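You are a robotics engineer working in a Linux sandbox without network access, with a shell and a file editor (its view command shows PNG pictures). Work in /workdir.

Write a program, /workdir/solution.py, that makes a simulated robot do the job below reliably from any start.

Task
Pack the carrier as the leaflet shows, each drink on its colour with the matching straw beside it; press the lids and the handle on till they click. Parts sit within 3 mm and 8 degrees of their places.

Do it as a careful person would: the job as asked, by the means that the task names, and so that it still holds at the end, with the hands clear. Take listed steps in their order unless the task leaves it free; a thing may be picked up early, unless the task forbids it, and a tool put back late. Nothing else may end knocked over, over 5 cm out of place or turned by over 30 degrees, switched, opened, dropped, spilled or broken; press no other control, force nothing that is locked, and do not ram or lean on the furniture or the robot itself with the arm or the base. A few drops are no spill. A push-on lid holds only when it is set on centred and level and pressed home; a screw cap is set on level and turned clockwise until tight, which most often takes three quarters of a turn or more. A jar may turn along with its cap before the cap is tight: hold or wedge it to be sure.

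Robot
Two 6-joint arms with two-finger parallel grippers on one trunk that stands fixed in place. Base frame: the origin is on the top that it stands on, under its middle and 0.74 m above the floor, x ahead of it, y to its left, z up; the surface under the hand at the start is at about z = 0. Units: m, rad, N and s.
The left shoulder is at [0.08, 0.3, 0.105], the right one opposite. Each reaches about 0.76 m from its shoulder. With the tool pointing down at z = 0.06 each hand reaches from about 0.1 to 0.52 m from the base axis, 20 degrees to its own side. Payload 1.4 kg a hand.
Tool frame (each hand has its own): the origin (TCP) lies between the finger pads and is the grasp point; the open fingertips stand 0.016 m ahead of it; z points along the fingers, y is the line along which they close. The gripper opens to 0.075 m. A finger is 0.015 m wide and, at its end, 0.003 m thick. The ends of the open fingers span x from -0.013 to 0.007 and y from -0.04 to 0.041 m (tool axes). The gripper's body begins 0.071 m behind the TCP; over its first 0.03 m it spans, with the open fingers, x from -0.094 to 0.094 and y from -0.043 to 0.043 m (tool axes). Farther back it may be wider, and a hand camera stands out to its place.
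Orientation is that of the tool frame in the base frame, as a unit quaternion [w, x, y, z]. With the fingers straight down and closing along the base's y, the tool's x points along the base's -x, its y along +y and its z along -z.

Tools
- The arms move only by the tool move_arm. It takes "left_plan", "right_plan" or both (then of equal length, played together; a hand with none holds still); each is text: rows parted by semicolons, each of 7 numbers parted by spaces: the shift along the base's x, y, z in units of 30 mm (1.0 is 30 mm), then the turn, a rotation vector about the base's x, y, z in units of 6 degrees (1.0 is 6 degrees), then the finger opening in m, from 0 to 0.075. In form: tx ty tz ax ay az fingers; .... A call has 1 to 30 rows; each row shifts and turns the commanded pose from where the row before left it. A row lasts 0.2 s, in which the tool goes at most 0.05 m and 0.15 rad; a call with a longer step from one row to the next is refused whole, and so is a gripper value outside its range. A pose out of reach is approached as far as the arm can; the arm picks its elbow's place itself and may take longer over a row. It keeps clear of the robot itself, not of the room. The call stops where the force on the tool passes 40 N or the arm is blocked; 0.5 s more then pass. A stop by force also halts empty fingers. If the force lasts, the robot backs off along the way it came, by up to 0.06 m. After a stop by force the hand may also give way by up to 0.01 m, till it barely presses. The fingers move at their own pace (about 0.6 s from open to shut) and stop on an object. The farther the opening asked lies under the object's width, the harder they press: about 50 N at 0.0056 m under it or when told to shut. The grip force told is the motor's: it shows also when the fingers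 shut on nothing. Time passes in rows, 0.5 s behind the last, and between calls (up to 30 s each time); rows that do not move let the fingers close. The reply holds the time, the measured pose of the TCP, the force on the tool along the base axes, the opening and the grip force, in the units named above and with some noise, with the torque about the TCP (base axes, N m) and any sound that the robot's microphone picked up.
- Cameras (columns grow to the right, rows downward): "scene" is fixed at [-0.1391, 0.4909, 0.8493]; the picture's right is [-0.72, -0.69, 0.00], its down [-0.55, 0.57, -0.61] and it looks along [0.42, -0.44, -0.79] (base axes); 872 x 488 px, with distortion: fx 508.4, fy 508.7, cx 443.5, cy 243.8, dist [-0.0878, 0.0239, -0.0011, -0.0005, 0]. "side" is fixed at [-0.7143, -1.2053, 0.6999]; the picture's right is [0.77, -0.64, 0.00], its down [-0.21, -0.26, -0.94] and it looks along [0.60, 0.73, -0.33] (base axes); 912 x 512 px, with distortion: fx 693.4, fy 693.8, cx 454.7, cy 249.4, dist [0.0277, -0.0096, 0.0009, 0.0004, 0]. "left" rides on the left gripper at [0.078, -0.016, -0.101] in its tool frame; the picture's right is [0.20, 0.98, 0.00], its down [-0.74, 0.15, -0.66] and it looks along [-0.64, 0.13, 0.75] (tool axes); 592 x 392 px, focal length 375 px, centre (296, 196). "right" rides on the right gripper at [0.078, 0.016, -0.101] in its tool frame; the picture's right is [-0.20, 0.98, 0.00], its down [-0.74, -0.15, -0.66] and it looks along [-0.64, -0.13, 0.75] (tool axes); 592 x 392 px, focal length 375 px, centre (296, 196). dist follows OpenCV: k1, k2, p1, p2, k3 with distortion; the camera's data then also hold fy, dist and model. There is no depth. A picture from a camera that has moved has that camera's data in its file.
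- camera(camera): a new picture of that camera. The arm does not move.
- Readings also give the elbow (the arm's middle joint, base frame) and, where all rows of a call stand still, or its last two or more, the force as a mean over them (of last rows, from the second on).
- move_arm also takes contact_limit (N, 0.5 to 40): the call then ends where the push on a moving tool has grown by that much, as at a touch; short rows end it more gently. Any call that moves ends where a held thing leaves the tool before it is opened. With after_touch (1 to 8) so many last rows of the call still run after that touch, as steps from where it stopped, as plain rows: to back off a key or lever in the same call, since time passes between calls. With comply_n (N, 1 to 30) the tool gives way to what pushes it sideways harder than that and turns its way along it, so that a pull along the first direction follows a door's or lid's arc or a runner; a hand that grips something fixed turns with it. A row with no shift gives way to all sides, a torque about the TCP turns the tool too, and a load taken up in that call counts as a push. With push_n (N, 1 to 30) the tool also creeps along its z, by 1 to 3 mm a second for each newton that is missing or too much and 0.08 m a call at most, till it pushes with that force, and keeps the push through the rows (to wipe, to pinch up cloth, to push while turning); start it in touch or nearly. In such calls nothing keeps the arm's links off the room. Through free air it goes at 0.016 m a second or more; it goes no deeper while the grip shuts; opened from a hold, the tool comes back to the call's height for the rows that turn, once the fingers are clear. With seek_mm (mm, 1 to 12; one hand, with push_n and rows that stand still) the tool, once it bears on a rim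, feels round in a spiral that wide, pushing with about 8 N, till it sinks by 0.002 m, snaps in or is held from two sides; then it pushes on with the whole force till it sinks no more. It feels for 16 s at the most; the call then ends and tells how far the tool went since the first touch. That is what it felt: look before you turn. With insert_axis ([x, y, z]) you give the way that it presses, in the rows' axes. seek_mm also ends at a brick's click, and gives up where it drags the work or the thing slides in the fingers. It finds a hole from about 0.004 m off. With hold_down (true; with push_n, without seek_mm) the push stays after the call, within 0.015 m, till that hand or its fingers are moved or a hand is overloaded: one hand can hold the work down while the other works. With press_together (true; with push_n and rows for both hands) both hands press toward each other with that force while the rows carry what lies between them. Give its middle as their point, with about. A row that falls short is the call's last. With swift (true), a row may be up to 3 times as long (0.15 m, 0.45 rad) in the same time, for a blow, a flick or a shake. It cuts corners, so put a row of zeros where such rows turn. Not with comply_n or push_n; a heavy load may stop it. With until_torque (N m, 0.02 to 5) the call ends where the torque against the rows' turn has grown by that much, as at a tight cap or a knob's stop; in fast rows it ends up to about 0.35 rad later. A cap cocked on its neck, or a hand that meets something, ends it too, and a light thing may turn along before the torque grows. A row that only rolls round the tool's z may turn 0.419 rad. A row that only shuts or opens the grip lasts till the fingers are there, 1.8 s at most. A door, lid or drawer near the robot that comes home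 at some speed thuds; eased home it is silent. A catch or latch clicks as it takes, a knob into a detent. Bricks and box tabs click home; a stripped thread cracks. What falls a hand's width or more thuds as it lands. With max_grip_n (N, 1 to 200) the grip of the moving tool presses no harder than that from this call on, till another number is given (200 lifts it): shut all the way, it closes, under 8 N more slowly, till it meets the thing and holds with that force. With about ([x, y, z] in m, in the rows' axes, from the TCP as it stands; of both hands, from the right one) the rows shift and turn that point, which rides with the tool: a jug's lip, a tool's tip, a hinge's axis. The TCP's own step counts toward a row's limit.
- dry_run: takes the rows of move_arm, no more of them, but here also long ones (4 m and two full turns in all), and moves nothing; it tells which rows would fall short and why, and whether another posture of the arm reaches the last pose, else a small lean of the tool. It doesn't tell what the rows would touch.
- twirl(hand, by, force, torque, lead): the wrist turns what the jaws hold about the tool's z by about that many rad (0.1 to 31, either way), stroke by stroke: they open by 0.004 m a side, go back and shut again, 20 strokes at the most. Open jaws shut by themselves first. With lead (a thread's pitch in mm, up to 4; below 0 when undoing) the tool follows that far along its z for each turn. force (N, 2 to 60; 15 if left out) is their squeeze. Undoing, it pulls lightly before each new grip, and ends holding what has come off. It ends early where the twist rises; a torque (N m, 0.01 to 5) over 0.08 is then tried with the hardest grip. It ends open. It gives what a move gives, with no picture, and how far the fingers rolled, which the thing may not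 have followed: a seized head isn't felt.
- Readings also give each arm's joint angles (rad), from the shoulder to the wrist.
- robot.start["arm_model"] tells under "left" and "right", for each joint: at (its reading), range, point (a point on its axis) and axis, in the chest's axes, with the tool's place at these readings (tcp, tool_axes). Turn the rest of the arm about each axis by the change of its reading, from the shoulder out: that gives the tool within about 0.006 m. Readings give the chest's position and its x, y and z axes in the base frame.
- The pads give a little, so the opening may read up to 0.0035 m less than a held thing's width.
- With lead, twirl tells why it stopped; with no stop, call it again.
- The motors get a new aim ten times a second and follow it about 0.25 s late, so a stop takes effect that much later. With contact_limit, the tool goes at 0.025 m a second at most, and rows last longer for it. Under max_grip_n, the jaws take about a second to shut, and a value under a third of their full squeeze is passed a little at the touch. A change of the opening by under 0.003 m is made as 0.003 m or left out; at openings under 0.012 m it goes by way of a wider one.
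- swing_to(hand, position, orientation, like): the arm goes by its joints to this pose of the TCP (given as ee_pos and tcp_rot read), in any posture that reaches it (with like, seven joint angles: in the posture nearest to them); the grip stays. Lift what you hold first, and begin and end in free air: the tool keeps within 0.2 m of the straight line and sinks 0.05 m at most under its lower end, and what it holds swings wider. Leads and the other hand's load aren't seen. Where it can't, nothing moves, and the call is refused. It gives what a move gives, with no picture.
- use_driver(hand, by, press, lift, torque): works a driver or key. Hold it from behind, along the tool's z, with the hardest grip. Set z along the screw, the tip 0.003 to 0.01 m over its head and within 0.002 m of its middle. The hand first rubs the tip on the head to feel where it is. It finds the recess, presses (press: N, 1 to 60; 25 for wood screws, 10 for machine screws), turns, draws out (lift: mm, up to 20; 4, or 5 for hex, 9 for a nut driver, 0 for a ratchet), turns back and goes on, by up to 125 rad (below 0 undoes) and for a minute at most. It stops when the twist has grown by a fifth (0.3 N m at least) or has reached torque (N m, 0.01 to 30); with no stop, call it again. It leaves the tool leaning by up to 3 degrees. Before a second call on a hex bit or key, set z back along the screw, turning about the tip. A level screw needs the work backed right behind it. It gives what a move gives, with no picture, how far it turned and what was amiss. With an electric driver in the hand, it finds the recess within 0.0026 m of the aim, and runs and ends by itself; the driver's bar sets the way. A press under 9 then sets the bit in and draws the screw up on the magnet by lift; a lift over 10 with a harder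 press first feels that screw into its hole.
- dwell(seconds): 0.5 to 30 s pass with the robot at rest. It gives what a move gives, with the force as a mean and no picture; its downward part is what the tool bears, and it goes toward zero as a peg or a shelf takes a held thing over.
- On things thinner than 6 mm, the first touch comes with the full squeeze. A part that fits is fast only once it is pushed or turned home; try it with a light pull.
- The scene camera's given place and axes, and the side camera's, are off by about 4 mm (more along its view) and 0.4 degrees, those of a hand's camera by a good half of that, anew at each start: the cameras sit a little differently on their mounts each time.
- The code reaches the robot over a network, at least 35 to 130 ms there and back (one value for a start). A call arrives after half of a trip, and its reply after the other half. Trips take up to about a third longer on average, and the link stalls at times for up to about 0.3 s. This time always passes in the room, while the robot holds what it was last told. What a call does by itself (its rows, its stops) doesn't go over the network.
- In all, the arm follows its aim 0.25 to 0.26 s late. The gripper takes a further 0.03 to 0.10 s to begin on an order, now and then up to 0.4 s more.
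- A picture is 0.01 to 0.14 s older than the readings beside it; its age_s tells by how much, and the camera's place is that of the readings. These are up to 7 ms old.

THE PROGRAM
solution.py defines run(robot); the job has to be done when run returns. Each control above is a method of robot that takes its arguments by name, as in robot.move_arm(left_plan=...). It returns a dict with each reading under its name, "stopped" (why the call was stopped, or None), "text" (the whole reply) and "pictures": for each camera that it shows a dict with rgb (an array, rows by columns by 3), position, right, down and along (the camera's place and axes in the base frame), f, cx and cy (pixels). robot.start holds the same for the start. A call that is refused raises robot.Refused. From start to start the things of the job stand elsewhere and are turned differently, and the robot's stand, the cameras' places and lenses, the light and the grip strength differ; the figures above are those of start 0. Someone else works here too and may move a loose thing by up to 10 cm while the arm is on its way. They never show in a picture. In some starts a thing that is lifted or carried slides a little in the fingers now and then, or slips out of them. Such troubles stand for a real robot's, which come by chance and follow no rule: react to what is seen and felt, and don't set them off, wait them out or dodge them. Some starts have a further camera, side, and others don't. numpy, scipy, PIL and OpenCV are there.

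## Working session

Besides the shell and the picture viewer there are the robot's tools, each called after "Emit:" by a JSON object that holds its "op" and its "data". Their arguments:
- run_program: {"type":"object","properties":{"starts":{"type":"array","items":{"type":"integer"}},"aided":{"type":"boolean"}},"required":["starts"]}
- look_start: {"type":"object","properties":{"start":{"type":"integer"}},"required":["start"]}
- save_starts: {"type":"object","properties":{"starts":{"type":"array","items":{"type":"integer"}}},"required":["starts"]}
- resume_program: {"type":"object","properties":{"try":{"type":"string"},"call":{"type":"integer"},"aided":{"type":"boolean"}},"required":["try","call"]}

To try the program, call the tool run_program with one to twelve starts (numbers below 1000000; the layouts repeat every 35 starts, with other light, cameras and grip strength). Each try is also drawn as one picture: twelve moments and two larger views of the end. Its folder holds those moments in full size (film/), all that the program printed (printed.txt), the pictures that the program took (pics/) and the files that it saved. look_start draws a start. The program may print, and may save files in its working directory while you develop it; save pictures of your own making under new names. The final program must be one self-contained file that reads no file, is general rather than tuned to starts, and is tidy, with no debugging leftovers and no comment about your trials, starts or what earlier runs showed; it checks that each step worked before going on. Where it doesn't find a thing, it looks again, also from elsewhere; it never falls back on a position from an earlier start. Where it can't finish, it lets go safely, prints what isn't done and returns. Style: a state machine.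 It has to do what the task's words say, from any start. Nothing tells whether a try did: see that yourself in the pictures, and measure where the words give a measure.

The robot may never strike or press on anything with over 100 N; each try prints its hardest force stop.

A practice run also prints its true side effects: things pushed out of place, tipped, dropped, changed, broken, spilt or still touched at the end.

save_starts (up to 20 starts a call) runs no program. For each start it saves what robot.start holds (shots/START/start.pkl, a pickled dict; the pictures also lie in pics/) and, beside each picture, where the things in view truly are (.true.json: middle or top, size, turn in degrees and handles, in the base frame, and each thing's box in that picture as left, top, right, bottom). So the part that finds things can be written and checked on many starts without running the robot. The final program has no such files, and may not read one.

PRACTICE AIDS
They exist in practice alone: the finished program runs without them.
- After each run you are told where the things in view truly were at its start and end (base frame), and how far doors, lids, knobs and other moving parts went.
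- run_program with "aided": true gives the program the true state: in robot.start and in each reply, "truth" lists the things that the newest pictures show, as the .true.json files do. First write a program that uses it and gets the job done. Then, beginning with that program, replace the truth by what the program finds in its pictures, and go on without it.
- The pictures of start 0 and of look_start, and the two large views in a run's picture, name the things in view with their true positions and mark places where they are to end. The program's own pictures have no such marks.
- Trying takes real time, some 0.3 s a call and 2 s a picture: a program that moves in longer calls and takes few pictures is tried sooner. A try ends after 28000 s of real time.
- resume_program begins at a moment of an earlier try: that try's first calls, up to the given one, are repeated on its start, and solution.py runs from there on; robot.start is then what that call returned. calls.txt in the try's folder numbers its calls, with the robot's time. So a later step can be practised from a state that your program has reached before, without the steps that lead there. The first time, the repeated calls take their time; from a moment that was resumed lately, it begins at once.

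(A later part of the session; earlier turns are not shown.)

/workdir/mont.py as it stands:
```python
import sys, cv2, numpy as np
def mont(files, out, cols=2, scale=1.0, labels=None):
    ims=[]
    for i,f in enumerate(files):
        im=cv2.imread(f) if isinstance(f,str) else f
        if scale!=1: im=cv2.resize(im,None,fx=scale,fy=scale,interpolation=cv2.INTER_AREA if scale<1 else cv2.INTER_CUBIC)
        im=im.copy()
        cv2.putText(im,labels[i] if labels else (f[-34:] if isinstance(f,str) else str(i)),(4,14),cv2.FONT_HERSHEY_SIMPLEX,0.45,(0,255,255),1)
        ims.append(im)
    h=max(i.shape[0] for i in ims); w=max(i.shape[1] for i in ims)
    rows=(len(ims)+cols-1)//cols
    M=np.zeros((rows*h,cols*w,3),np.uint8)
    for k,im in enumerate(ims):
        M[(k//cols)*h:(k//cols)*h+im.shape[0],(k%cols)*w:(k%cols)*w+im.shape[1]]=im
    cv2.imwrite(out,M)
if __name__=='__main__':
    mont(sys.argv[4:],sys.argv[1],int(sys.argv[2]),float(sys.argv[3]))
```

View /workdir/view/m1.png

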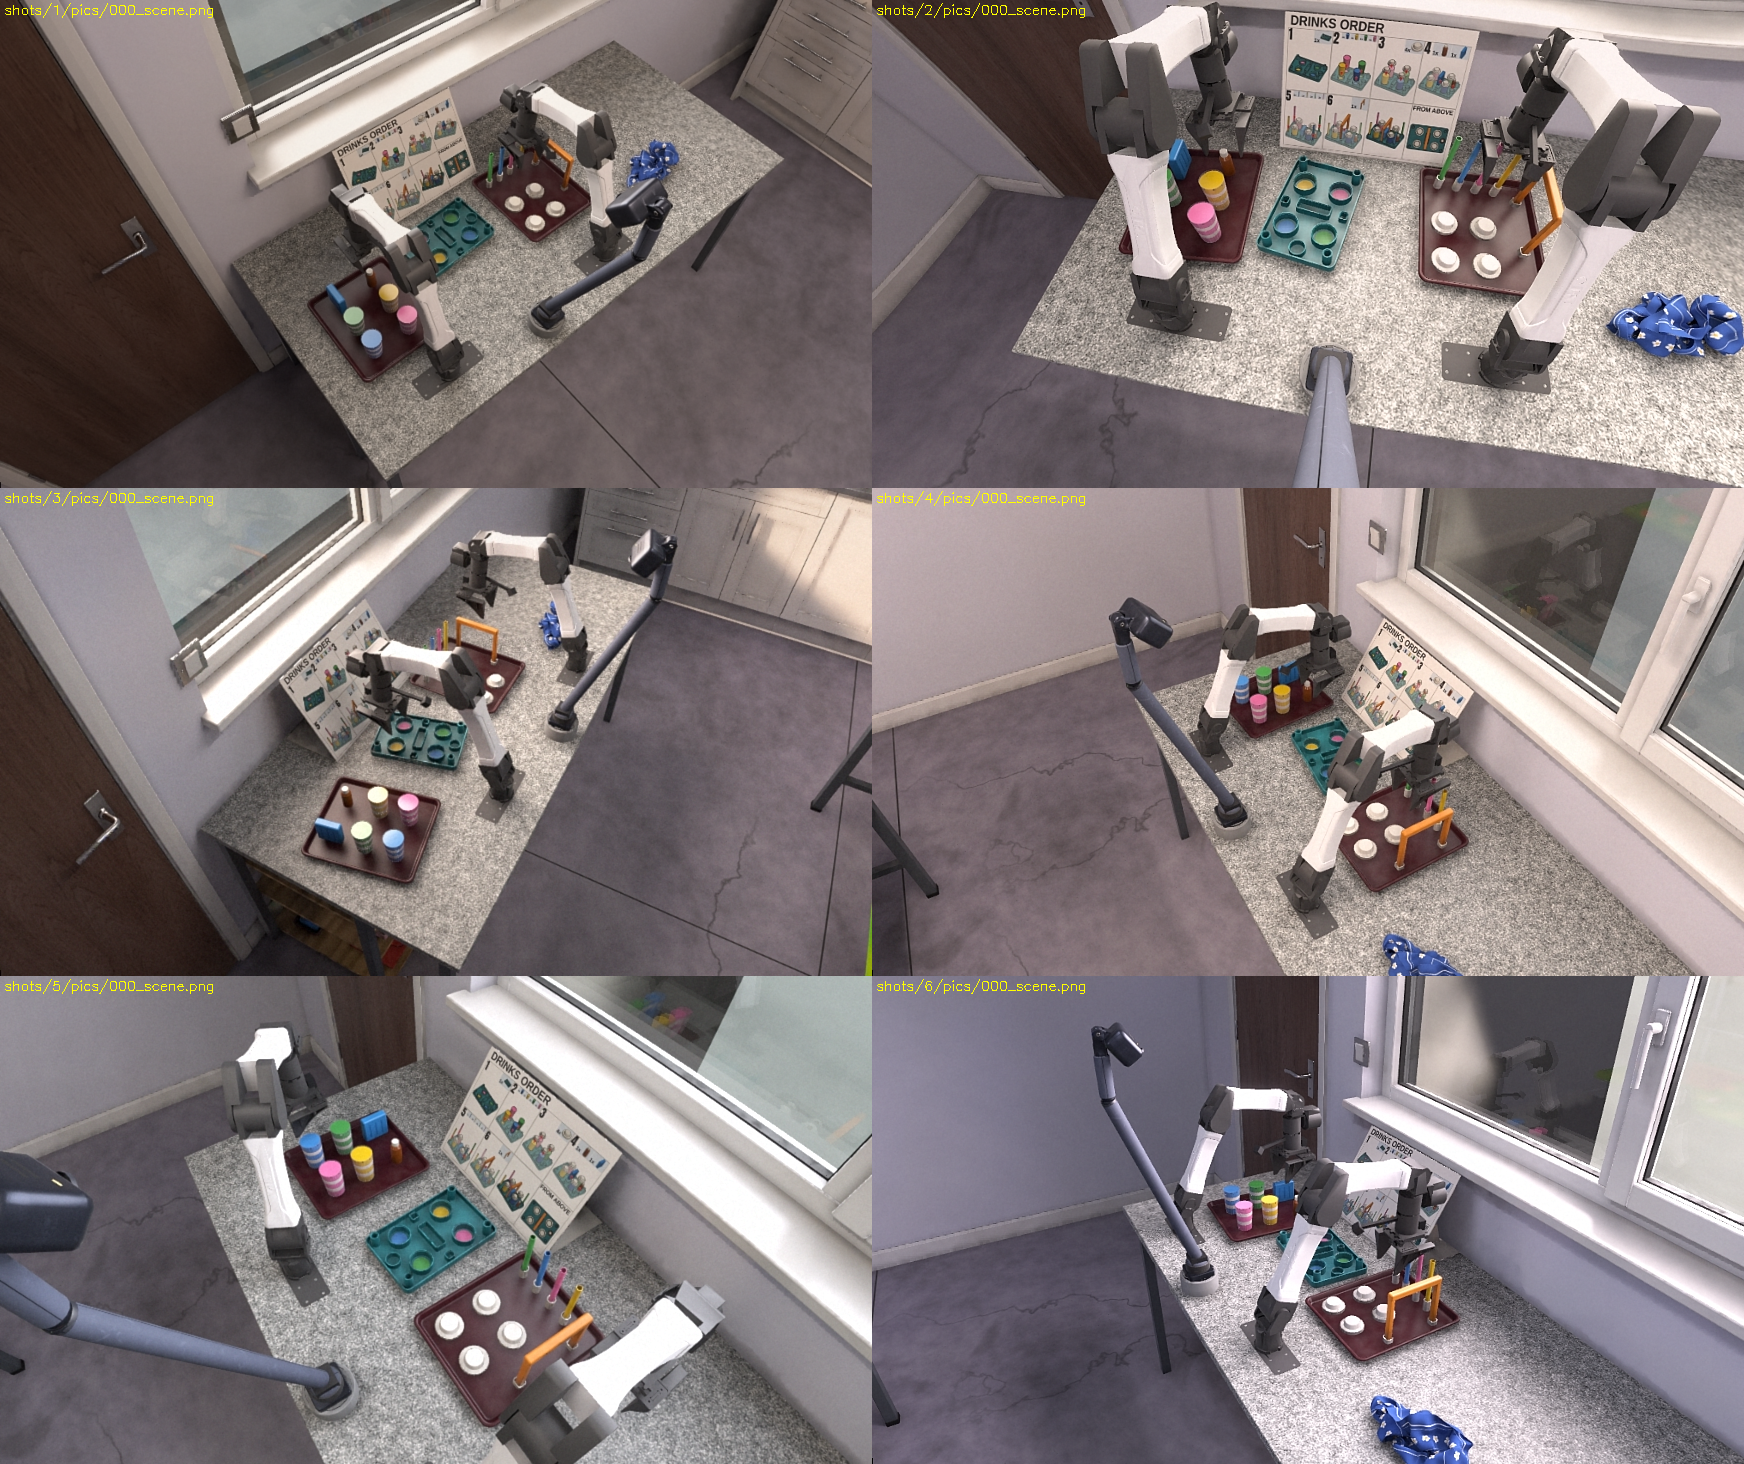

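```bash
cd /workdir; python3 - <<'E'
import json,glob,pickle
import numpy as np
np.set_printoptions(linewidth=250,suppress=True)
for s in list(range(35))+[49]:
    try:
        things=json.load(open(f'/workdir/shots/{s}/pics/000_scene.true.json'))['things']
    except Exception as e: continue
    st=pickle.load(open(f'/workdir/shots/{s}/start.pkl','rb'))
    print('==',s, st['left_ee_pos'], st['right_ee_pos'], st['chest position'])
    from collections import defaultdict
    d=defaultdict(list)
    for t in things: d[t['name']].append((int(t['centre'][0]*1000),int(t['centre'][1]*1000),int(t['yaw'])))
    print('  ',' '.join(k.split()[-1]+str(v).replace(' ','') for k,v in d.items()))
E
```

```text
== 0 [0.3971, 0.295, 0.1184] [0.3988, -0.2961, 0.1257] [0.0001, -0.0001, 0.105]
   carrier[(349,55,165)] drink[(212,292,-87),(291,411,-87),(297,296,-87),(206,407,-87)] straw[(471,-284,-89),(471,-194,-89),(471,-328,-89),(471,-239,-90)] pack[(386,415,-87)] bottle[(391,300,-87)] lid[(266,-208,-90),(267,-295,-90),(361,-207,-89),(361,-295,-90)] handle[(382,-379,-90)]
== 1 [0.3979, 0.2944, 0.115] [0.3981, -0.2951, 0.1222] [0.0001, 0.0002, 0.1049]
   carrier[(394,45,-87)] drink[(224,309,-90),(309,424,-90),(309,309,-90),(224,424,-90)] straw[(470,-285,-90),(470,-195,-90),(470,-331,-90),(470,-240,-90)] pack[(404,424,-90)] bottle[(404,309,-90)] lid[(265,-207,-90),(265,-295,-90),(360,-207,-90),(360,-295,-90)] handle[(380,-380,-90)]
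== 2 [0.3976, 0.2945, 0.1069] [0.3978, -0.2952, 0.1233] [0.0, 0.0, 0.105]
   carrier[(342,84,171)] drink[(245,293,-85),(321,415,-85),(330,300,-85),(236,408,-85)] straw[(470,-285,-90),(470,-195,-90),(470,-330,-90),(470,-240,-90)] pack[(416,422,-85)] bottle[(425,308,-85)] lid[(265,-207,-90),(265,-295,-90),(360,-207,-90),(360,-295,-90)] handle[(380,-380,-90)]
== 3 [0.3975, 0.2944, 0.1156] [0.3978, -0.2945, 0.1228] [-0.0, -0.0, 0.1049]
   carrier[(355,246,-165)] drink[(240,500,-78),(299,631,-78),(323,518,-78),(216,613,-78)] straw[(470,-85,-90),(470,5,-90),(470,-130,-90),(470,-40,-90)] pack[(392,650,-78)] bottle[(416,538,-78)] lid[(265,-7,-90),(265,-95,-90),(360,-7,-90),(360,-95,-90)] handle[(380,-180,-90)]
== 4 [0.3981, 0.2945, 0.1137] [0.3883, -0.2201, 0.1218] [0.0001, -0.0003, 0.1052]
   carrier[(363,83,-96)] drink[(249,346,-86),(325,466,-86),(333,352,-86),(240,460,-86)] straw[(470,-235,-90),(470,-145,-90),(470,-280,-90),(470,-190,-90)] pack[(420,473,-86)] bottle[(428,358,-86)] lid[(265,-157,-90),(265,-245,-90),(360,-157,-90),(360,-245,-90)] handle[(380,-330,-90)]
== 5 [0.2129, 0.62, 0.1086] [0.3979, -0.2945, 0.1224] [-0.0001, -0.0001, 0.1049]
   carrier[(352,197,-176)] drink[(231,453,-89),(314,569,-89),(316,454,-89),(229,568,-89)] straw[(470,-85,-90),(470,5,-90),(470,-130,-90),(470,-40,-90)] pack[(409,571,-89)] bottle[(411,456,-89)] lid[(265,-7,-90),(265,-95,-90),(360,-7,-90),(360,-95,-90)] handle[(380,-180,-90)]
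== 6 [0.3974, 0.2938, 0.1156] [0.3985, -0.2952, 0.1225] [0.0001, 0.0002, 0.1049]
   carrier[(352,-38,-93)] drink[(230,217,-94),(323,326,-94),(315,211,-94),(238,332,-94)] straw[(470,-335,-90),(470,-245,-90),(470,-380,-90),(470,-290,-90)] pack[(418,319,-94)] bottle[(410,204,-94)] lid[(265,-257,-90),(265,-345,-90),(360,-257,-90),(360,-345,-90)] handle[(380,-430,-90)]
== 7 [0.3975, 0.2948, 0.1135] [0.3984, -0.2942, 0.1222] [0.0, -0.0, 0.105]
   carrier[(335,224,-85)] drink[(251,487,-86),(327,608,-86),(336,494,-86),(242,602,-86)] straw[(470,-85,-90),(470,5,-90),(470,-130,-90),(470,-40,-90)] pack[(422,616,-86)] bottle[(430,501,-86)] lid[(265,-7,-90),(265,-95,-90),(360,-7,-90),(360,-95,-90)] handle[(380,-180,-90)]
== 8 [0.3972, 0.2945, 0.1148] [0.398, -0.2944, 0.1223] [0.0, 0.0001, 0.105]
   carrier[(356,-1,-92)] drink[(251,270,-93),(341,381,-93),(336,266,-93),(257,385,-93)] straw[(470,-285,-90),(470,-195,-90),(470,-330,-90),(470,-240,-90)] pack[(436,376,-93)] bottle[(431,261,-93)] lid[(265,-207,-90),(265,-295,-90),(360,-207,-90),(360,-295,-90)] handle[(380,-380,-90)]
== 9 [0.3979, 0.2949, 0.1044] [0.3886, -0.2201, 0.1214] [0.0001, 0.0001, 0.105]
   carrier[(366,69,-79)] drink[(247,360,-90),(333,475,-90),(332,360,-90),(248,475,-90)] straw[(470,-235,-90),(470,-145,-90),(470,-280,-90),(470,-190,-90)] pack[(428,474,-90)] bottle[(427,359,-90)] lid[(265,-157,-90),(265,-245,-90),(360,-157,-90),(360,-245,-90)] handle[(380,-330,-90)]
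== 10 [0.3977, 0.2941, 0.1146] [0.3978, -0.2952, 0.122] [0.0, -0.0, 0.105]
   carrier[(347,224,-96)] drink[(193,488,-87),(272,608,-87),(278,493,-87),(187,603,-87)] straw[(470,-85,-90),(470,5,-90),(470,-130,-90),(470,-40,-90)] pack[(367,613,-87)] bottle[(373,498,-87)] lid[(265,-7,-90),(265,-95,-90),(360,-7,-90),(360,-95,-90)] handle[(380,-180,-90)]
== 11 [0.3983, 0.2949, 0.1129] [0.3985, -0.2945, 0.1216] [-0.0, 0.0002, 0.1051]
   carrier[(321,181,167)] drink[(202,495,-100),(305,594,-100),(286,481,-100),(221,609,-100)] straw[(470,-85,-90),(470,5,-90),(470,-130,-90),(470,-40,-90)] pack[(399,578,-100)] bottle[(379,465,-100)] lid[(265,-7,-90),(265,-95,-90),(360,-7,-90),(360,-95,-90)] handle[(380,-180,-90)]
== 12 [0.3976, 0.2939, 0.1144] [0.3976, -0.2949, 0.122] [0.0, 0.0001, 0.1049]
   carrier[(325,199,-176)] drink[(245,436,-72),(290,572,-72),(326,463,-72),(209,545,-72)] straw[(470,-85,-90),(470,5,-90),(470,-130,-90),(470,-40,-90)] pack[(380,602,-72)] bottle[(416,492,-72)] lid[(265,-7,-90),(265,-95,-90),(360,-7,-90),(360,-95,-90)] handle[(380,-180,-90)]
== 13 [0.3975, 0.2944, 0.1143] [0.3976, -0.2954, 0.122] [0.0001, 0.0, 0.105]
   carrier[(386,226,-87)] drink[(238,472,-78),(298,602,-78),(322,489,-78),(215,585,-78)] straw[(470,-85,-90),(470,5,-90),(470,-130,-90),(470,-40,-90)] pack[(391,621,-78)] bottle[(415,509,-78)] lid[(265,-7,-90),(265,-95,-90),(360,-7,-90),(360,-95,-90)] handle[(380,-180,-90)]
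== 15 [0.3981, 0.2941, 0.1151] [0.3982, -0.2944, 0.1227] [0.0, -0.0002, 0.105]
   carrier[(335,55,-174)] drink[(260,284,-83),(330,409,-83),(344,295,-83),(246,399,-83)] straw[(470,-285,-90),(470,-195,-90),(470,-330,-90),(470,-240,-90)] pack[(424,421,-83)] bottle[(438,306,-83)] lid[(265,-207,-90),(265,-295,-90),(360,-207,-90),(360,-295,-90)] handle[(380,-380,-90)]
== 16 [0.3972, 0.295, 0.1145] [0.3983, -0.2946, 0.1221] [0.0, -0.0002, 0.105]
   carrier[(347,208,-89)] drink[(191,482,-96),(288,587,-96),(276,473,-96),(204,597,-96)] straw[(470,-85,-90),(470,5,-90),(470,-130,-90),(470,-40,-90)] pack[(383,577,-96)] bottle[(370,463,-96)] lid[(265,-7,-90),(265,-95,-90),(360,-7,-90),(360,-95,-90)] handle[(380,-180,-90)]
== 17 [0.3979, 0.2946, 0.1121] [0.2013, -0.5188, 0.12] [-0.0, -0.0001, 0.105]
   carrier[(378,-77,-105)] drink[(211,218,-93),(302,328,-93),(296,214,-93),(217,333,-93)] straw[(467,-394,-91),(468,-304,-91),(466,-439,-91),(468,-349,-91)] pack[(397,323,-93)] bottle[(390,208,-93)] lid[(263,-312,-91),(261,-400,-91),(358,-313,-91),(356,-401,-91)] handle[(375,-487,-91)]
== 18 [0.3983, 0.2945, 0.1145] [0.3981, -0.295, 0.122] [-0.0001, 0.0001, 0.1051]
   carrier[(354,221,76)] drink[(230,483,-76),(284,615,-76),(313,504,-76),(202,594,-76)] straw[(470,-85,-90),(470,5,-90),(470,-130,-90),(470,-40,-90)] pack[(376,639,-76)] bottle[(405,527,-76)] lid[(265,-7,-90),(265,-95,-90),(360,-7,-90),(360,-95,-90)] handle[(380,-180,-90)]
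== 19 [0.3978, 0.2937, 0.1137] [0.3881, -0.2199, 0.1214] [-0.0, -0.0002, 0.1049]
   carrier[(360,80,176)] drink[(252,356,-84),(325,479,-84),(337,365,-84),(241,470,-84)] straw[(470,-235,-90),(470,-145,-90),(470,-280,-90),(470,-190,-90)] pack[(420,489,-84)] bottle[(431,375,-84)] lid[(265,-157,-90),(265,-245,-90),(360,-157,-90),(360,-245,-90)] handle[(380,-330,-90)]
== 20 [0.3978, 0.2952, 0.1143] [0.3984, -0.2951, 0.1221] [-0.0002, 0.0001, 0.105]
   carrier[(333,191,-6)] drink[(186,482,-97),(284,586,-97),(270,471,-97),(200,596,-97)] straw[(470,-85,-90),(470,5,-90),(470,-130,-90),(470,-40,-90)] pack[(379,574,-97)] bottle[(365,460,-97)] lid[(265,-7,-90),(265,-95,-90),(360,-7,-90),(360,-95,-90)] handle[(380,-180,-90)]
== 21 [0.3983, 0.2945, 0.1055] [0.3984, -0.2949, 0.1219] [-0.0001, -0.0001, 0.105]
   carrier[(353,205,-90)] drink[(256,466,-89),(339,583,-89),(341,468,-89),(254,581,-89)] straw[(470,-85,-90),(470,5,-90),(470,-130,-90),(470,-40,-90)] pack[(434,585,-89)] bottle[(436,470,-89)] lid[(265,-7,-90),(265,-95,-90),(360,-7,-90),(360,-95,-90)] handle[(380,-180,-90)]
== 22 [0.3976, 0.2944, 0.1143] [0.3982, -0.2943, 0.1222] [0.0, 0.0001, 0.1051]
   carrier[(376,202,-89)] drink[(225,476,-92),(314,588,-92),(310,473,-92),(229,591,-92)] straw[(470,-85,-90),(470,5,-90),(470,-130,-90),(470,-40,-90)] pack[(409,584,-92)] bottle[(405,469,-92)] lid[(265,-7,-90),(265,-95,-90),(360,-7,-90),(360,-95,-90)] handle[(380,-180,-90)]
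== 23 [0.398, 0.2939, 0.1144] [0.3984, -0.2948, 0.1221] [0.0, -0.0001, 0.105]
   carrier[(369,212,102)] drink[(223,481,-86),(301,601,-86),(308,486,-86),(216,595,-86)] straw[(470,-85,-90),(470,5,-90),(470,-130,-90),(470,-40,-90)] pack[(395,607,-86)] bottle[(403,493,-86)] lid[(265,-7,-90),(265,-95,-90),(360,-7,-90),(360,-95,-90)] handle[(380,-180,-90)]
== 24 [0.397, 0.2941, 0.1148] [0.3986, -0.2949, 0.122] [0.0, 0.0002, 0.105]
   carrier[(330,185,-10)] drink[(208,484,-96),(304,590,-96),(293,475,-96),(220,598,-96)] straw[(470,-85,-90),(470,5,-90),(470,-130,-90),(470,-40,-90)] pack[(399,580,-96)] bottle[(387,466,-96)] lid[(265,-7,-90),(265,-95,-90),(360,-7,-90),(360,-95,-90)] handle[(380,-180,-90)]
== 25 [0.3975, 0.2944, 0.1145] [0.3982, -0.2949, 0.1221] [0.0001, 0.0002, 0.105]
   carrier[(315,67,16)] drink[(262,302,-89),(345,419,-89),(347,304,-89),(260,417,-89)] straw[(470,-285,-90),(470,-195,-90),(470,-330,-90),(470,-240,-90)] pack[(440,421,-89)] bottle[(442,306,-89)] lid[(265,-207,-90),(265,-295,-90),(360,-207,-90),(360,-295,-90)] handle[(380,-380,-90)]
== 26 [0.3977, 0.2937, 0.1149] [0.3977, -0.2948, 0.1228] [-0.0, 0.0001, 0.1051]
   carrier[(343,23,94)] drink[(266,273,-86),(343,393,-86),(350,278,-86),(258,387,-86)] straw[(470,-285,-90),(470,-195,-90),(471,-330,-90),(470,-240,-90)] pack[(438,399,-86)] bottle[(445,284,-86)] lid[(265,-207,-90),(265,-295,-90),(360,-207,-90),(360,-295,-90)] handle[(380,-380,-90)]
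== 27 [0.3972, 0.2949, 0.1165] [0.2359, -0.4939, 0.1217] [0.0001, -0.0001, 0.105]
   carrier[(370,12,-82)] drink[(229,264,-92),(317,377,-92),(313,262,-92),(232,379,-92)] straw[(470,-339,-90),(471,-250,-91),(469,-384,-91),(470,-295,-91)] pack[(412,374,-92)] bottle[(408,259,-92)] lid[(266,-259,-91),(265,-347,-91),(361,-260,-91),(360,-348,-91)] handle[(379,-433,-91)]
== 28 [0.3973, 0.2939, 0.1058] [0.3983, -0.2946, 0.122] [-0.0001, 0.0001, 0.1051]
   carrier[(369,219,-101)] drink[(204,471,-81),(269,598,-81),(288,484,-81),(185,584,-81)] straw[(470,-85,-90),(470,5,-90),(470,-130,-90),(470,-40,-90)] pack[(363,613,-81)] bottle[(381,499,-81)] lid[(265,-7,-90),(265,-95,-90),(360,-7,-90),(360,-95,-90)] handle[(380,-180,-90)]
== 29 [0.3979, 0.2943, 0.1165] [0.398, -0.2953, 0.1231] [-0.0, 0.0001, 0.1051]
   carrier[(330,47,39)] drink[(244,294,-88),(325,412,-88),(329,297,-88),(240,409,-88)] straw[(470,-285,-90),(470,-195,-90),(471,-330,-90),(470,-240,-90)] pack[(420,416,-88)] bottle[(424,301,-88)] lid[(265,-207,-90),(265,-295,-90),(360,-207,-90),(360,-295,-90)] handle[(380,-380,-90)]
== 30 [0.398, 0.2946, 0.115] [0.3978, -0.295, 0.1222] [0.0001, 0.0, 0.105]
   carrier[(332,-5,-20)] drink[(234,259,-81),(301,386,-81),(318,272,-81),(217,373,-81)] straw[(470,-285,-90),(470,-195,-90),(470,-330,-90),(470,-240,-90)] pack[(395,400,-81)] bottle[(412,286,-81)] lid[(265,-207,-90),(265,-295,-90),(360,-207,-90),(360,-295,-90)] handle[(380,-380,-90)]
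== 31 [0.3972, 0.2942, 0.1149] [0.3981, -0.2945, 0.1222] [-0.0, 0.0001, 0.105]
   carrier[(325,198,178)] drink[(200,507,-100),(303,606,-100),(283,493,-100),(219,621,-100)] straw[(470,-85,-90),(470,5,-90),(470,-130,-90),(470,-40,-90)] pack[(396,590,-100)] bottle[(377,477,-100)] lid[(265,-7,-90),(265,-95,-90),(360,-7,-90),(360,-95,-90)] handle[(380,-180,-90)]
== 32 [0.3976, 0.2943, 0.1142] [0.3975, -0.2953, 0.122] [-0.0001, -0.0001, 0.105]
   carrier[(318,233,-7)] drink[(214,467,-77),(272,597,-77),(297,485,-77),(189,579,-77)] straw[(470,-85,-90),(470,5,-90),(470,-130,-90),(470,-40,-90)] pack[(365,618,-77)] bottle[(390,506,-77)] lid[(265,-7,-90),(265,-95,-90),(360,-7,-90),(360,-95,-90)] handle[(380,-180,-90)]
== 33 [0.3977, 0.2952, 0.1139] [0.3976, -0.2947, 0.122] [0.0001, -0.0, 0.105]
   carrier[(322,51,171)] drink[(255,285,-89),(338,402,-89),(340,287,-89),(253,400,-89)] straw[(470,-285,-90),(470,-195,-90),(470,-330,-90),(470,-240,-90)] pack[(433,403,-89)] bottle[(435,288,-89)] lid[(265,-207,-90),(265,-295,-90),(360,-207,-90),(360,-295,-90)] handle[(380,-380,-90)]
== 34 [0.3972, 0.2933, 0.1139] [0.3981, -0.2955, 0.122] [-0.0001, -0.0, 0.105]
   carrier[(319,194,175)] drink[(203,520,-109),(321,601,-109),(284,492,-109),(241,629,-109)] straw[(470,-85,-90),(470,5,-90),(470,-130,-90),(470,-40,-90)] pack[(411,570,-109)] bottle[(374,461,-109)] lid[(265,-7,-90),(265,-95,-90),(360,-7,-90),(360,-95,-90)] handle[(380,-180,-90)]
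== 49 [0.3983, 0.2942, 0.119] [0.2298, -0.5046, 0.1288] [0.0, -0.0001, 0.1049]
   carrier[(366,-16,72)] drink[(243,236,-91),(330,350,-91),(328,235,-91),(245,351,-91)] straw[(471,-336,-90),(471,-246,-90),(471,-381,-90),(471,-291,-90)] pack[(425,348,-91)] bottle[(423,233,-91)] lid[(266,-257,-90),(266,-345,-90),(361,-258,-90),(361,-346,-90)] handle[(381,-431,-90)]
```

Emit:
{"op": "look_start", "data": {"start": 2}}

```text
time: 0.0
left_ee_pos: [0.3976, 0.2945, 0.1069]
left_tcp_rot: [-0.007, -0.002, 1.0, -0.006]
left_wrist_force: [0.1, 0.4, 0.2]
left_wrist_torque: [0.0, -0.02, 0.03]
left_opening: 0.0751
left_gripper_force: 0.0
left_joint angles: [0.009, 0.442, 0.0, 1.36, 1.354, 1.559, 0.012]
left_elbow: [0.193, 0.2989, 0.344]
right_ee_pos: [0.3978, -0.2952, 0.1233]
right_tcp_rot: [-0.008, 0.004, 1.0, 0.005]
right_wrist_force: [0.3, 0.7, 0.0]
right_wrist_torque: [0.03, -0.01, 0.02]
right_opening: 0.0751
right_gripper_force: 0.1
right_joint angles: [0.007, 0.449, 0.0, 1.285, 1.426, 1.56, 0.016]
right_elbow: [0.194, -0.2989, 0.3431]
chest position: [0.0, 0.0, 0.105]
chest axes: [[1.0, 0.0, 0.0], [0.0, 1.0, 0.0], [0.0, 0.0, 1.0]]
head pan, tilt: [0.168, 1.044]
pictures: runs/003_start2/pics/000_scene.png, runs/003_start2/pics/000_right.png, runs/003_start2/pics/000_left.png, runs/003_start2/pics/000_side.png
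```

View /workdir/runs/003_start2/pics/000_scene.png

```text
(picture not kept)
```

```bash
cd /workdir; python3 - <<'E'
import cv2
im=cv2.imread('shots/2/pics/000_scene.png')
cv2.imwrite('view/a.png',cv2.resize(im[0:290,370:630],None,fx=5,fy=5,interpolation=cv2.INTER_CUBIC))
E
python3 mont.py view/m1.png 3 1 shots/{3,7,10,11,12,13,16,18,20}/pics/000_left.png; ls runs runs/*
```

```text
runs:
003_start2

runs/003_start2:
pics
```

View /workdir/view/a.png

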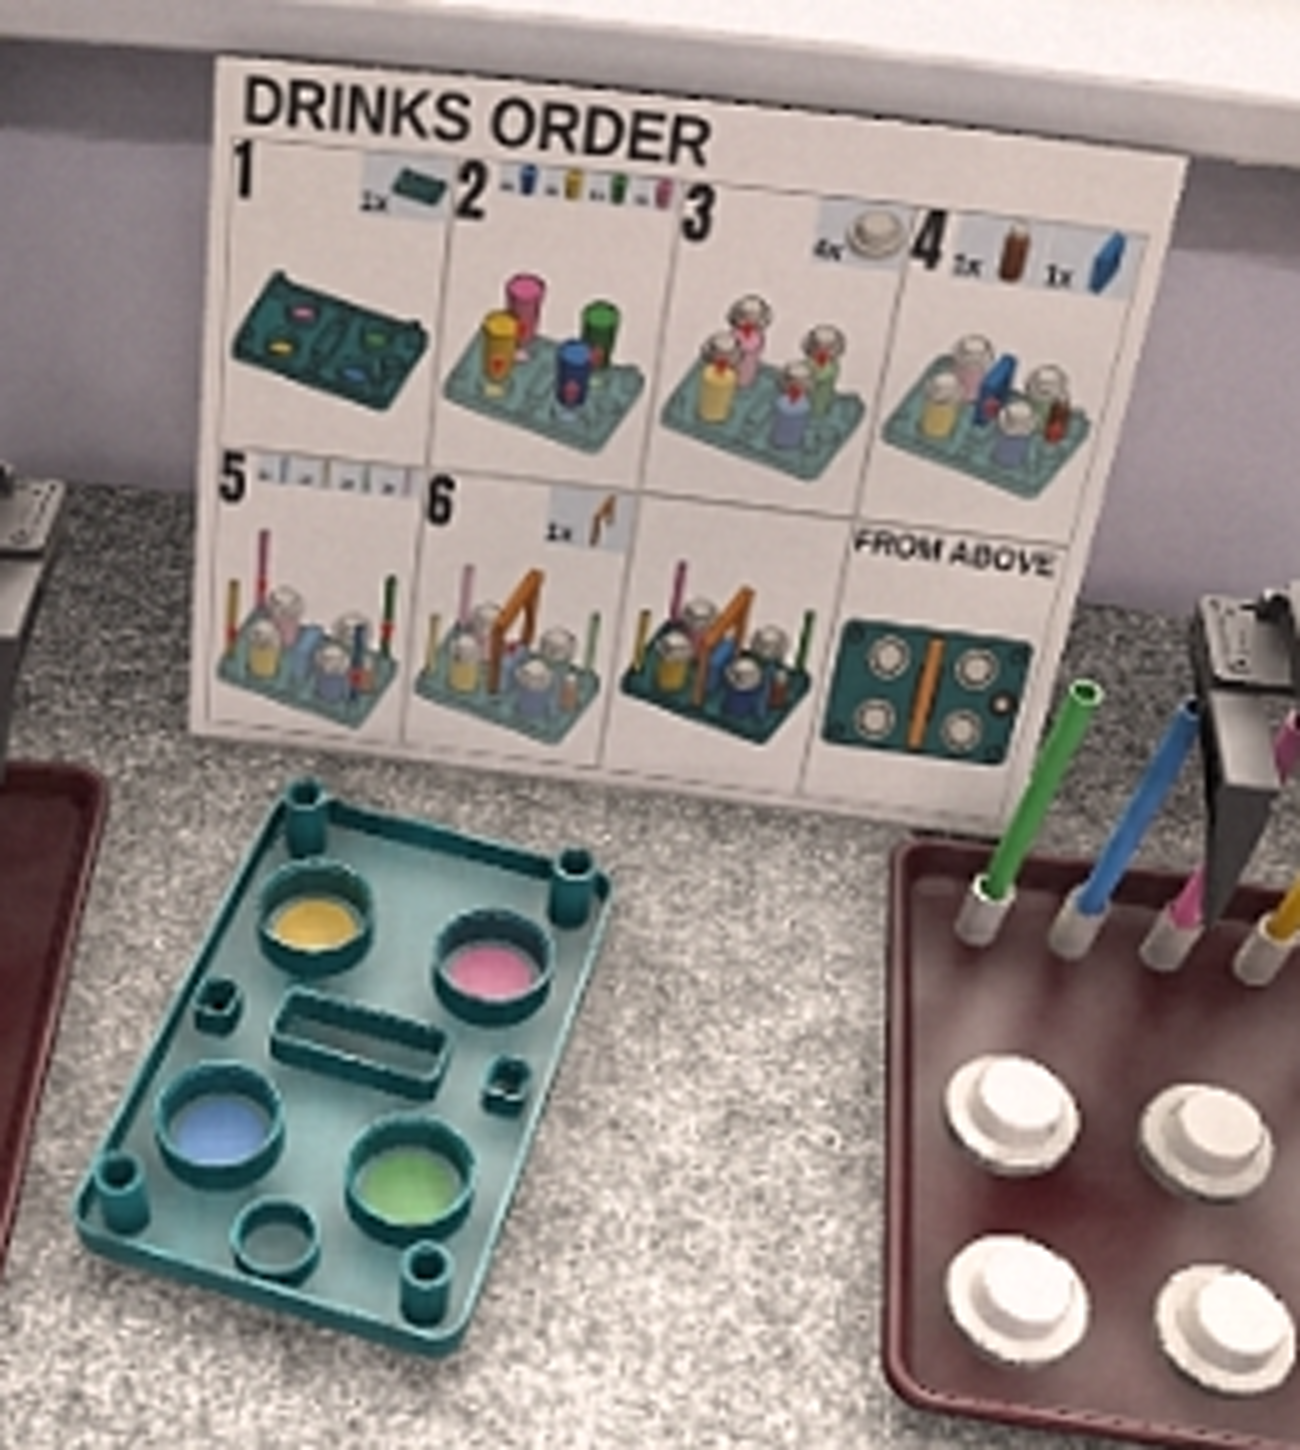

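View /workdir/view/m1.png

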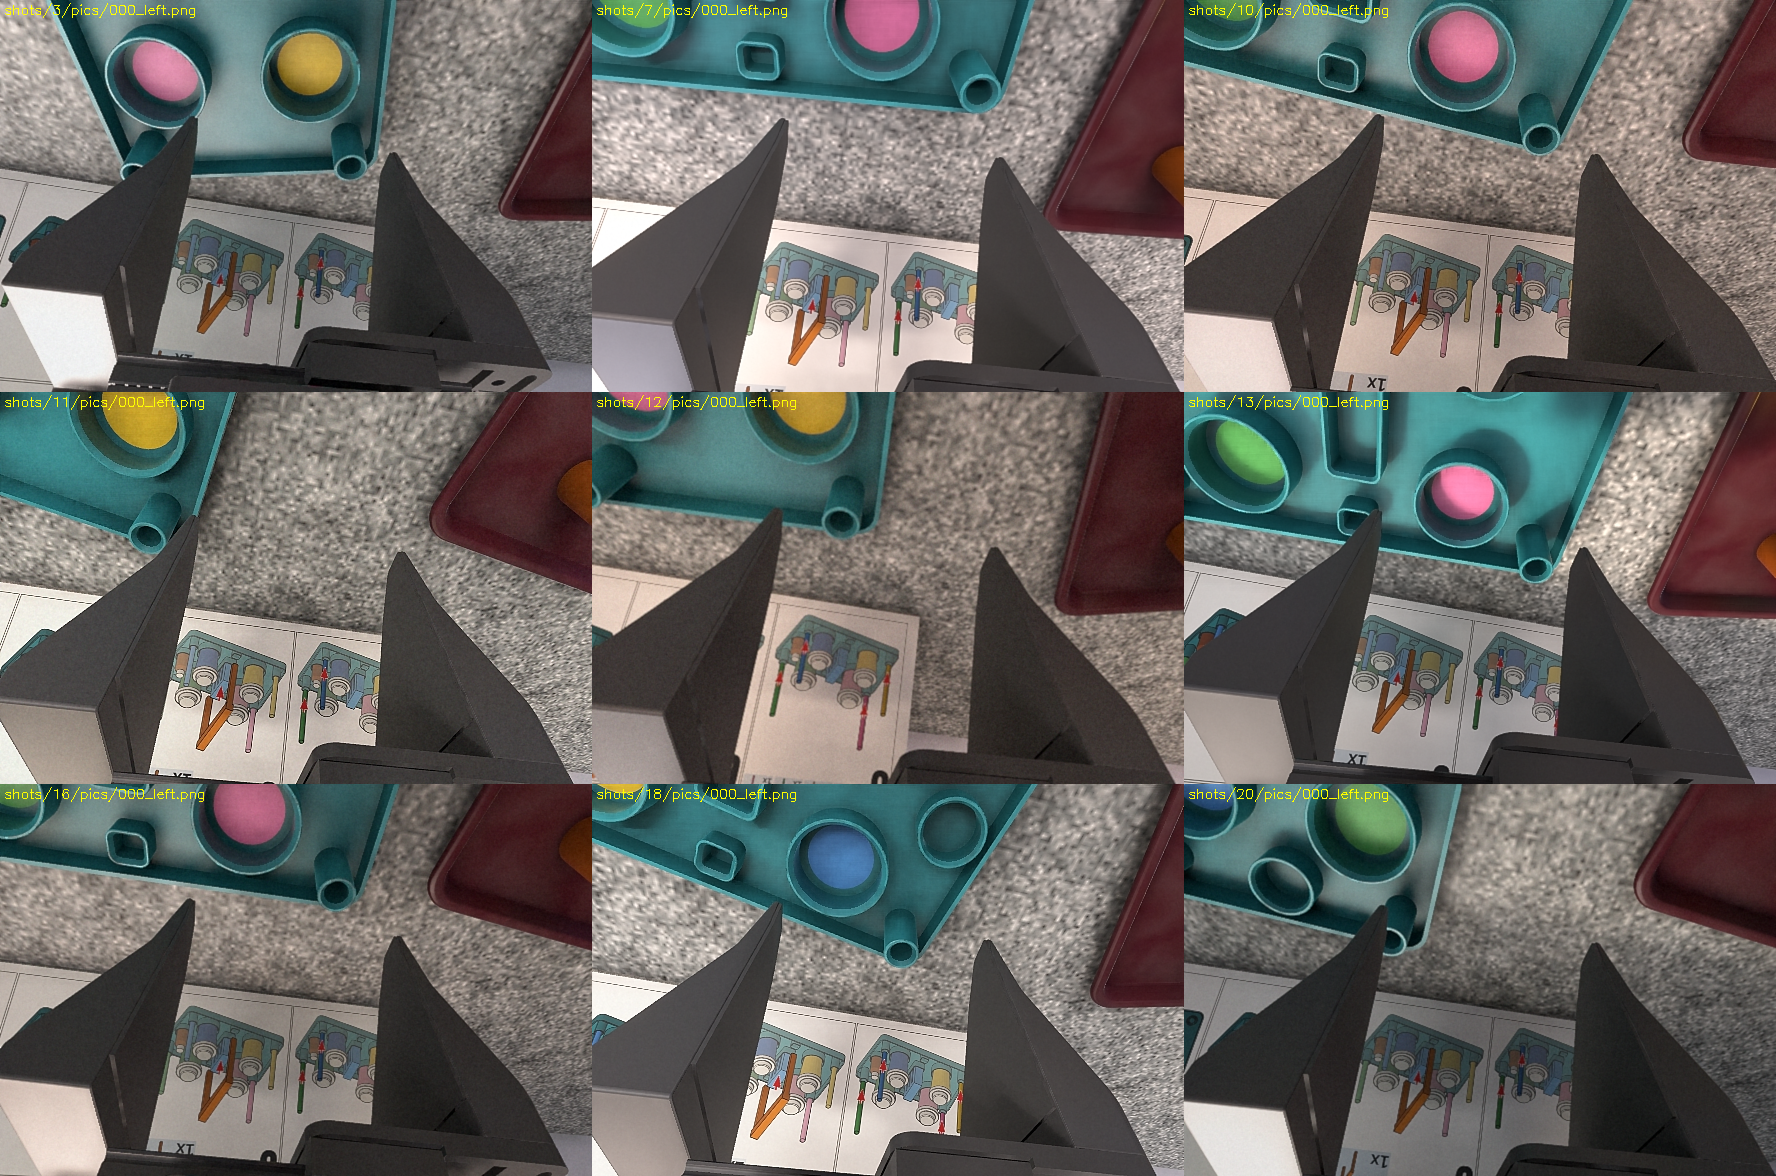

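```bash
cd /workdir; cat > solution.py <<'E'
import numpy as np, time, os, sys
def run(robot):
    print(os.getcwd(), os.listdir('.'), sys.version)
    print([a for a in dir(robot) if not a.startswith('_')])
    def show(r):
        print(r['text']); print({k:(v if k not in('pictures','text','truth','arm_model') else None) for k,v in r.items()}.keys(), list(r.get('pictures',{})))
    t=time.time()
    r=robot.move_arm(left_plan="0 0 1 0 0 0 0.075;0 0 1 0 0 0 0.075"); show(r); print(time.time()-t)
    r=robot.move_arm(left_plan="0 0 0 0 0 0 0.075"); show(r)
    r=robot.move_arm(left_plan="0 0 0 0 0 0 0.075"); show(r)
    r=robot.dwell(seconds=1); show(r)
    r=robot.dry_run(left_plan="0 -5 0 0 0 0 0.075; 3 -8 0 0 0 0 0.075"); print(r)
    r=robot.move_arm(left_plan=";".join(["-0.2 -1 0 0 0 0 0.075"]*7)); show(r)
    r=robot.camera(camera='left'); show(r); print(r.get('truth'))
    for i in range(6):
        r=robot.move_arm(left_plan="0 0.0333 0 0 0 0 0.075"); print(r['time'],r['left_ee_pos'],r['left_tcp_rot'],r['left_wrist_force'],r['left_joint angles'])
    for i in range(6):
        r=robot.move_arm(left_plan="0 -0.0333 0 0 0 0 0.075"); print(r['time'],r['left_ee_pos'],r['left_tcp_rot'],r['left_wrist_force'],r['left_joint angles'])
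    for i in range(8):
        r=robot.move_arm(left_plan="0 0 -0.0333 0 0 0 0.075"); print(r['time'],r['left_ee_pos'],r['left_tcp_rot'],r['left_wrist_force'],r['left_joint angles'])
    for i in range(8):
        r=robot.move_arm(left_plan="0 0 0.0333 0 0 0 0.075"); print(r['time'],r['left_ee_pos'],r['left_tcp_rot'],r['left_wrist_force'],r['left_joint angles'])
    print(time.time()-t)
E
```

```text
(no output)
```

Emit:
{"op": "run_program", "data": {"starts": [2], "aided": true}}

```text
start 2: the program ran to its end; ended at 28 s after 35 calls; force stops 0; side effects: none; picture: runs/004_start2/film.png
truly, at the start (base frame, m): cup carrier middle [0.342, 0.084, 0.022], turned 171.0 degrees; jelly drink middle [0.245, 0.293, 0.046], turned -85.0 degrees; wide straw middle [0.47, -0.285, 0.078], turned -90.0 degrees; jelly drink middle [0.321, 0.415, 0.046], turned -85.0 degrees; wide straw middle [0.47, -0.195, 0.078], turned -90.0 degrees; jelly drink middle [0.33, 0.3, 0.046], turned -85.0 degrees; wide straw middle [0.47, -0.33, 0.078], turned -90.0 degrees; jelly drink middle [0.236, 0.408, 0.046], turned -85.0 degrees; wide straw middle [0.47, -0.24, 0.078], turned -90.0 degrees; tall ice pack middle [0.416, 0.422, 0.038], turned -85.0 degrees; syrup bottle middle [0.425, 0.308, 0.039], turned -85.0 degrees; drink lid middle [0.265, -0.207, 0.014], turned -90.0 degrees; drink lid middle [0.265, -0.295, 0.014], turned -90.0 degrees; drink lid middle [0.36, -0.207, 0.014], turned -90.0 degrees; drink lid middle [0.36, -0.295, 0.014], turned -90.0 degrees; carrier handle middle [0.38, -0.38, 0.074], turned -90.0 degrees
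truly, at the end (base frame, m): cup carrier middle [0.342, 0.084, 0.022], turned 171.0 degrees; jelly drink middle [0.245, 0.293, 0.046], turned -85.0 degrees; wide straw middle [0.47, -0.285, 0.078], turned -90.0 degrees; jelly drink middle [0.321, 0.415, 0.046], turned -85.0 degrees; wide straw middle [0.47, -0.195, 0.078], turned -90.0 degrees; jelly drink middle [0.33, 0.3, 0.046], turned -85.0 degrees; wide straw middle [0.47, -0.33, 0.078], turned -90.0 degrees; jelly drink middle [0.236, 0.408, 0.046], turned -85.0 degrees; wide straw middle [0.47, -0.24, 0.078], turned -90.0 degrees; tall ice pack middle [0.416, 0.422, 0.038], turned -85.0 degrees; syrup bottle middle [0.425, 0.308, 0.039], turned -85.0 degrees; drink lid middle [0.265, -0.207, 0.014], turned -90.0 degrees; drink lid middle [0.265, -0.295, 0.014], turned -90.0 degrees; drink lid middle [0.36, -0.207, 0.014], turned -90.0 degrees; drink lid middle [0.36, -0.295, 0.014], turned -90.0 degrees; carrier handle middle [0.38, -0.38, 0.074], turned -90.0 degrees
, 1.484, 1.545, 0.522]
13.3 [0.3653, 0.0924, 0.1481] [0.018, 0.002, 1.0, -0.025] [-6.1, 2.4, -4.3] [0.527, 0.496, 0.0, 1.105, 1.484, 1.545, 0.522]
14.1 [0.3651, 0.092, 0.1481] [0.018, 0.003, 1.0, -0.025] [-6.2, 3.0, -4.6] [0.527, 0.496, 0.0, 1.105, 1.484, 1.545, 0.522]
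14.8 [0.365, 0.0919, 0.1484] [0.018, 0.003, 0.999, -0.026] [-2.8, 1.6, -1.6] [0.527, 0.496, 0.0, 1.103, 1.484, 1.545, 0.524]
15.6 [0.365, 0.0919, 0.1484] [0.018, 0.003, 0.999, -0.026] [-3.1, 1.9, -1.9] [0.527, 0.497, 0.0, 1.103, 1.484, 1.545, 0.524]
16.4 [0.365, 0.0917, 0.1484] [0.018, 0.002, 0.999, -0.026] [-2.2, 0.9, -1.1] [0.527, 0.497, 0.0, 1.103, 1.484, 1.545, 0.524]
17.1 [0.3647, 0.0912, 0.1484] [0.018, 0.002, 1.0, -0.025] [-3.6, 3.4, -2.7] [0.531, 0.497, 0.0, 1.103, 1.484, 1.545, 0.527]
17.9 [0.3646, 0.091, 0.1484] [0.018, 0.002, 0.999, -0.026] [-2.7, 2.1, -2.3] [0.531, 0.497, 0.0, 1.103, 1.484, 1.545, 0.529]
18.7 [0.3646, 0.0909, 0.1484] [0.018, 0.002, 0.999, -0.026] [-0.9, 1.5, -0.8] [0.531, 0.497, 0.0, 1.103, 1.484, 1.545, 0.529]
19.5 [0.3644, 0.0904, 0.1484] [0.018, 0.001, 0.999, -0.026] [1.8, -0.9, 1.5] [0.531, 0.497, 0.0, 1.103, 1.484, 1.545, 0.531]
20.2 [0.3631, 0.0916, 0.146] [0.015, 0.0, 1.0, -0.024] [2.6, -0.6, 1.1] [0.531, 0.497, 0.0, 1.112, 1.484, 1.545, 0.531]
21.0 [0.363, 0.0915, 0.1459] [0.015, 0.0, 1.0, -0.024] [2.1, -0.7, 1.6] [0.531, 0.497, 0.0, 1.112, 1.484, 1.545, 0.531]
21.8 [0.3622, 0.0918, 0.1448] [0.012, 0.0, 1.0, -0.022] [1.4, -1.2, 1.3] [0.531, 0.497, 0.0, 1.117, 1.484, 1.545, 0.531]
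22.6 [0.3619, 0.0921, 0.1443] [0.011, 0.0, 1.0, -0.022] [2.6, -0.8, 1.2] [0.531, 0.497, 0.0, 1.121, 1.482, 1.545, 0.531]
23.3 [0.3619, 0.0925, 0.1445] [0.011, 0.0, 1.0, -0.021] [-0.1, 1.0, -1.3] [0.531, 0.497, 0.0, 1.121, 1.484, 1.545, 0.531]
24.1 [0.3618, 0.0924, 0.1444] [0.011, 0.0, 1.0, -0.021] [-3.1, 1.7, -2.2] [0.531, 0.497, 0.0, 1.121, 1.484, 1.545, 0.531]
24.9 [0.3617, 0.0924, 0.1444] [0.011, 0.0, 1.0, -0.021] [-3.5, 3.5, -2.1] [0.531, 0.497, 0.0, 1.121, 1.484, 1.545, 0.531]
25.6 [0.3617, 0.0924, 0.1445] [0.011, 0.0, 1.0, -0.021] [-5.1, 4.2, -4.3] [0.531, 0.497, 0.0, 1.121, 1.484, 1.545, 0.531]
26.4 [0.3626, 0.0917, 0.1456] [0.013, 0.0, 1.0, -0.023] [-6.1, 3.7, -5.0] [0.531, 0.497, 0.0, 1.115, 1.484, 1.546, 0.531]
27.2 [0.363, 0.0916, 0.1462] [0.015, 0.001, 1.0, -0.023] [-5.1, 3.9, -3.8] [0.531, 0.497, 0.0, 1.112, 1.484, 1.546, 0.531]
28.0 [0.3631, 0.0916, 0.1463] [0.015, 0.0, 1.0, -0.024] [-4.7, 3.0, -3.6] [0.531, 0.497, 0.0, 1.112, 1.484, 1.546, 0.531]
32.69849705696106
```

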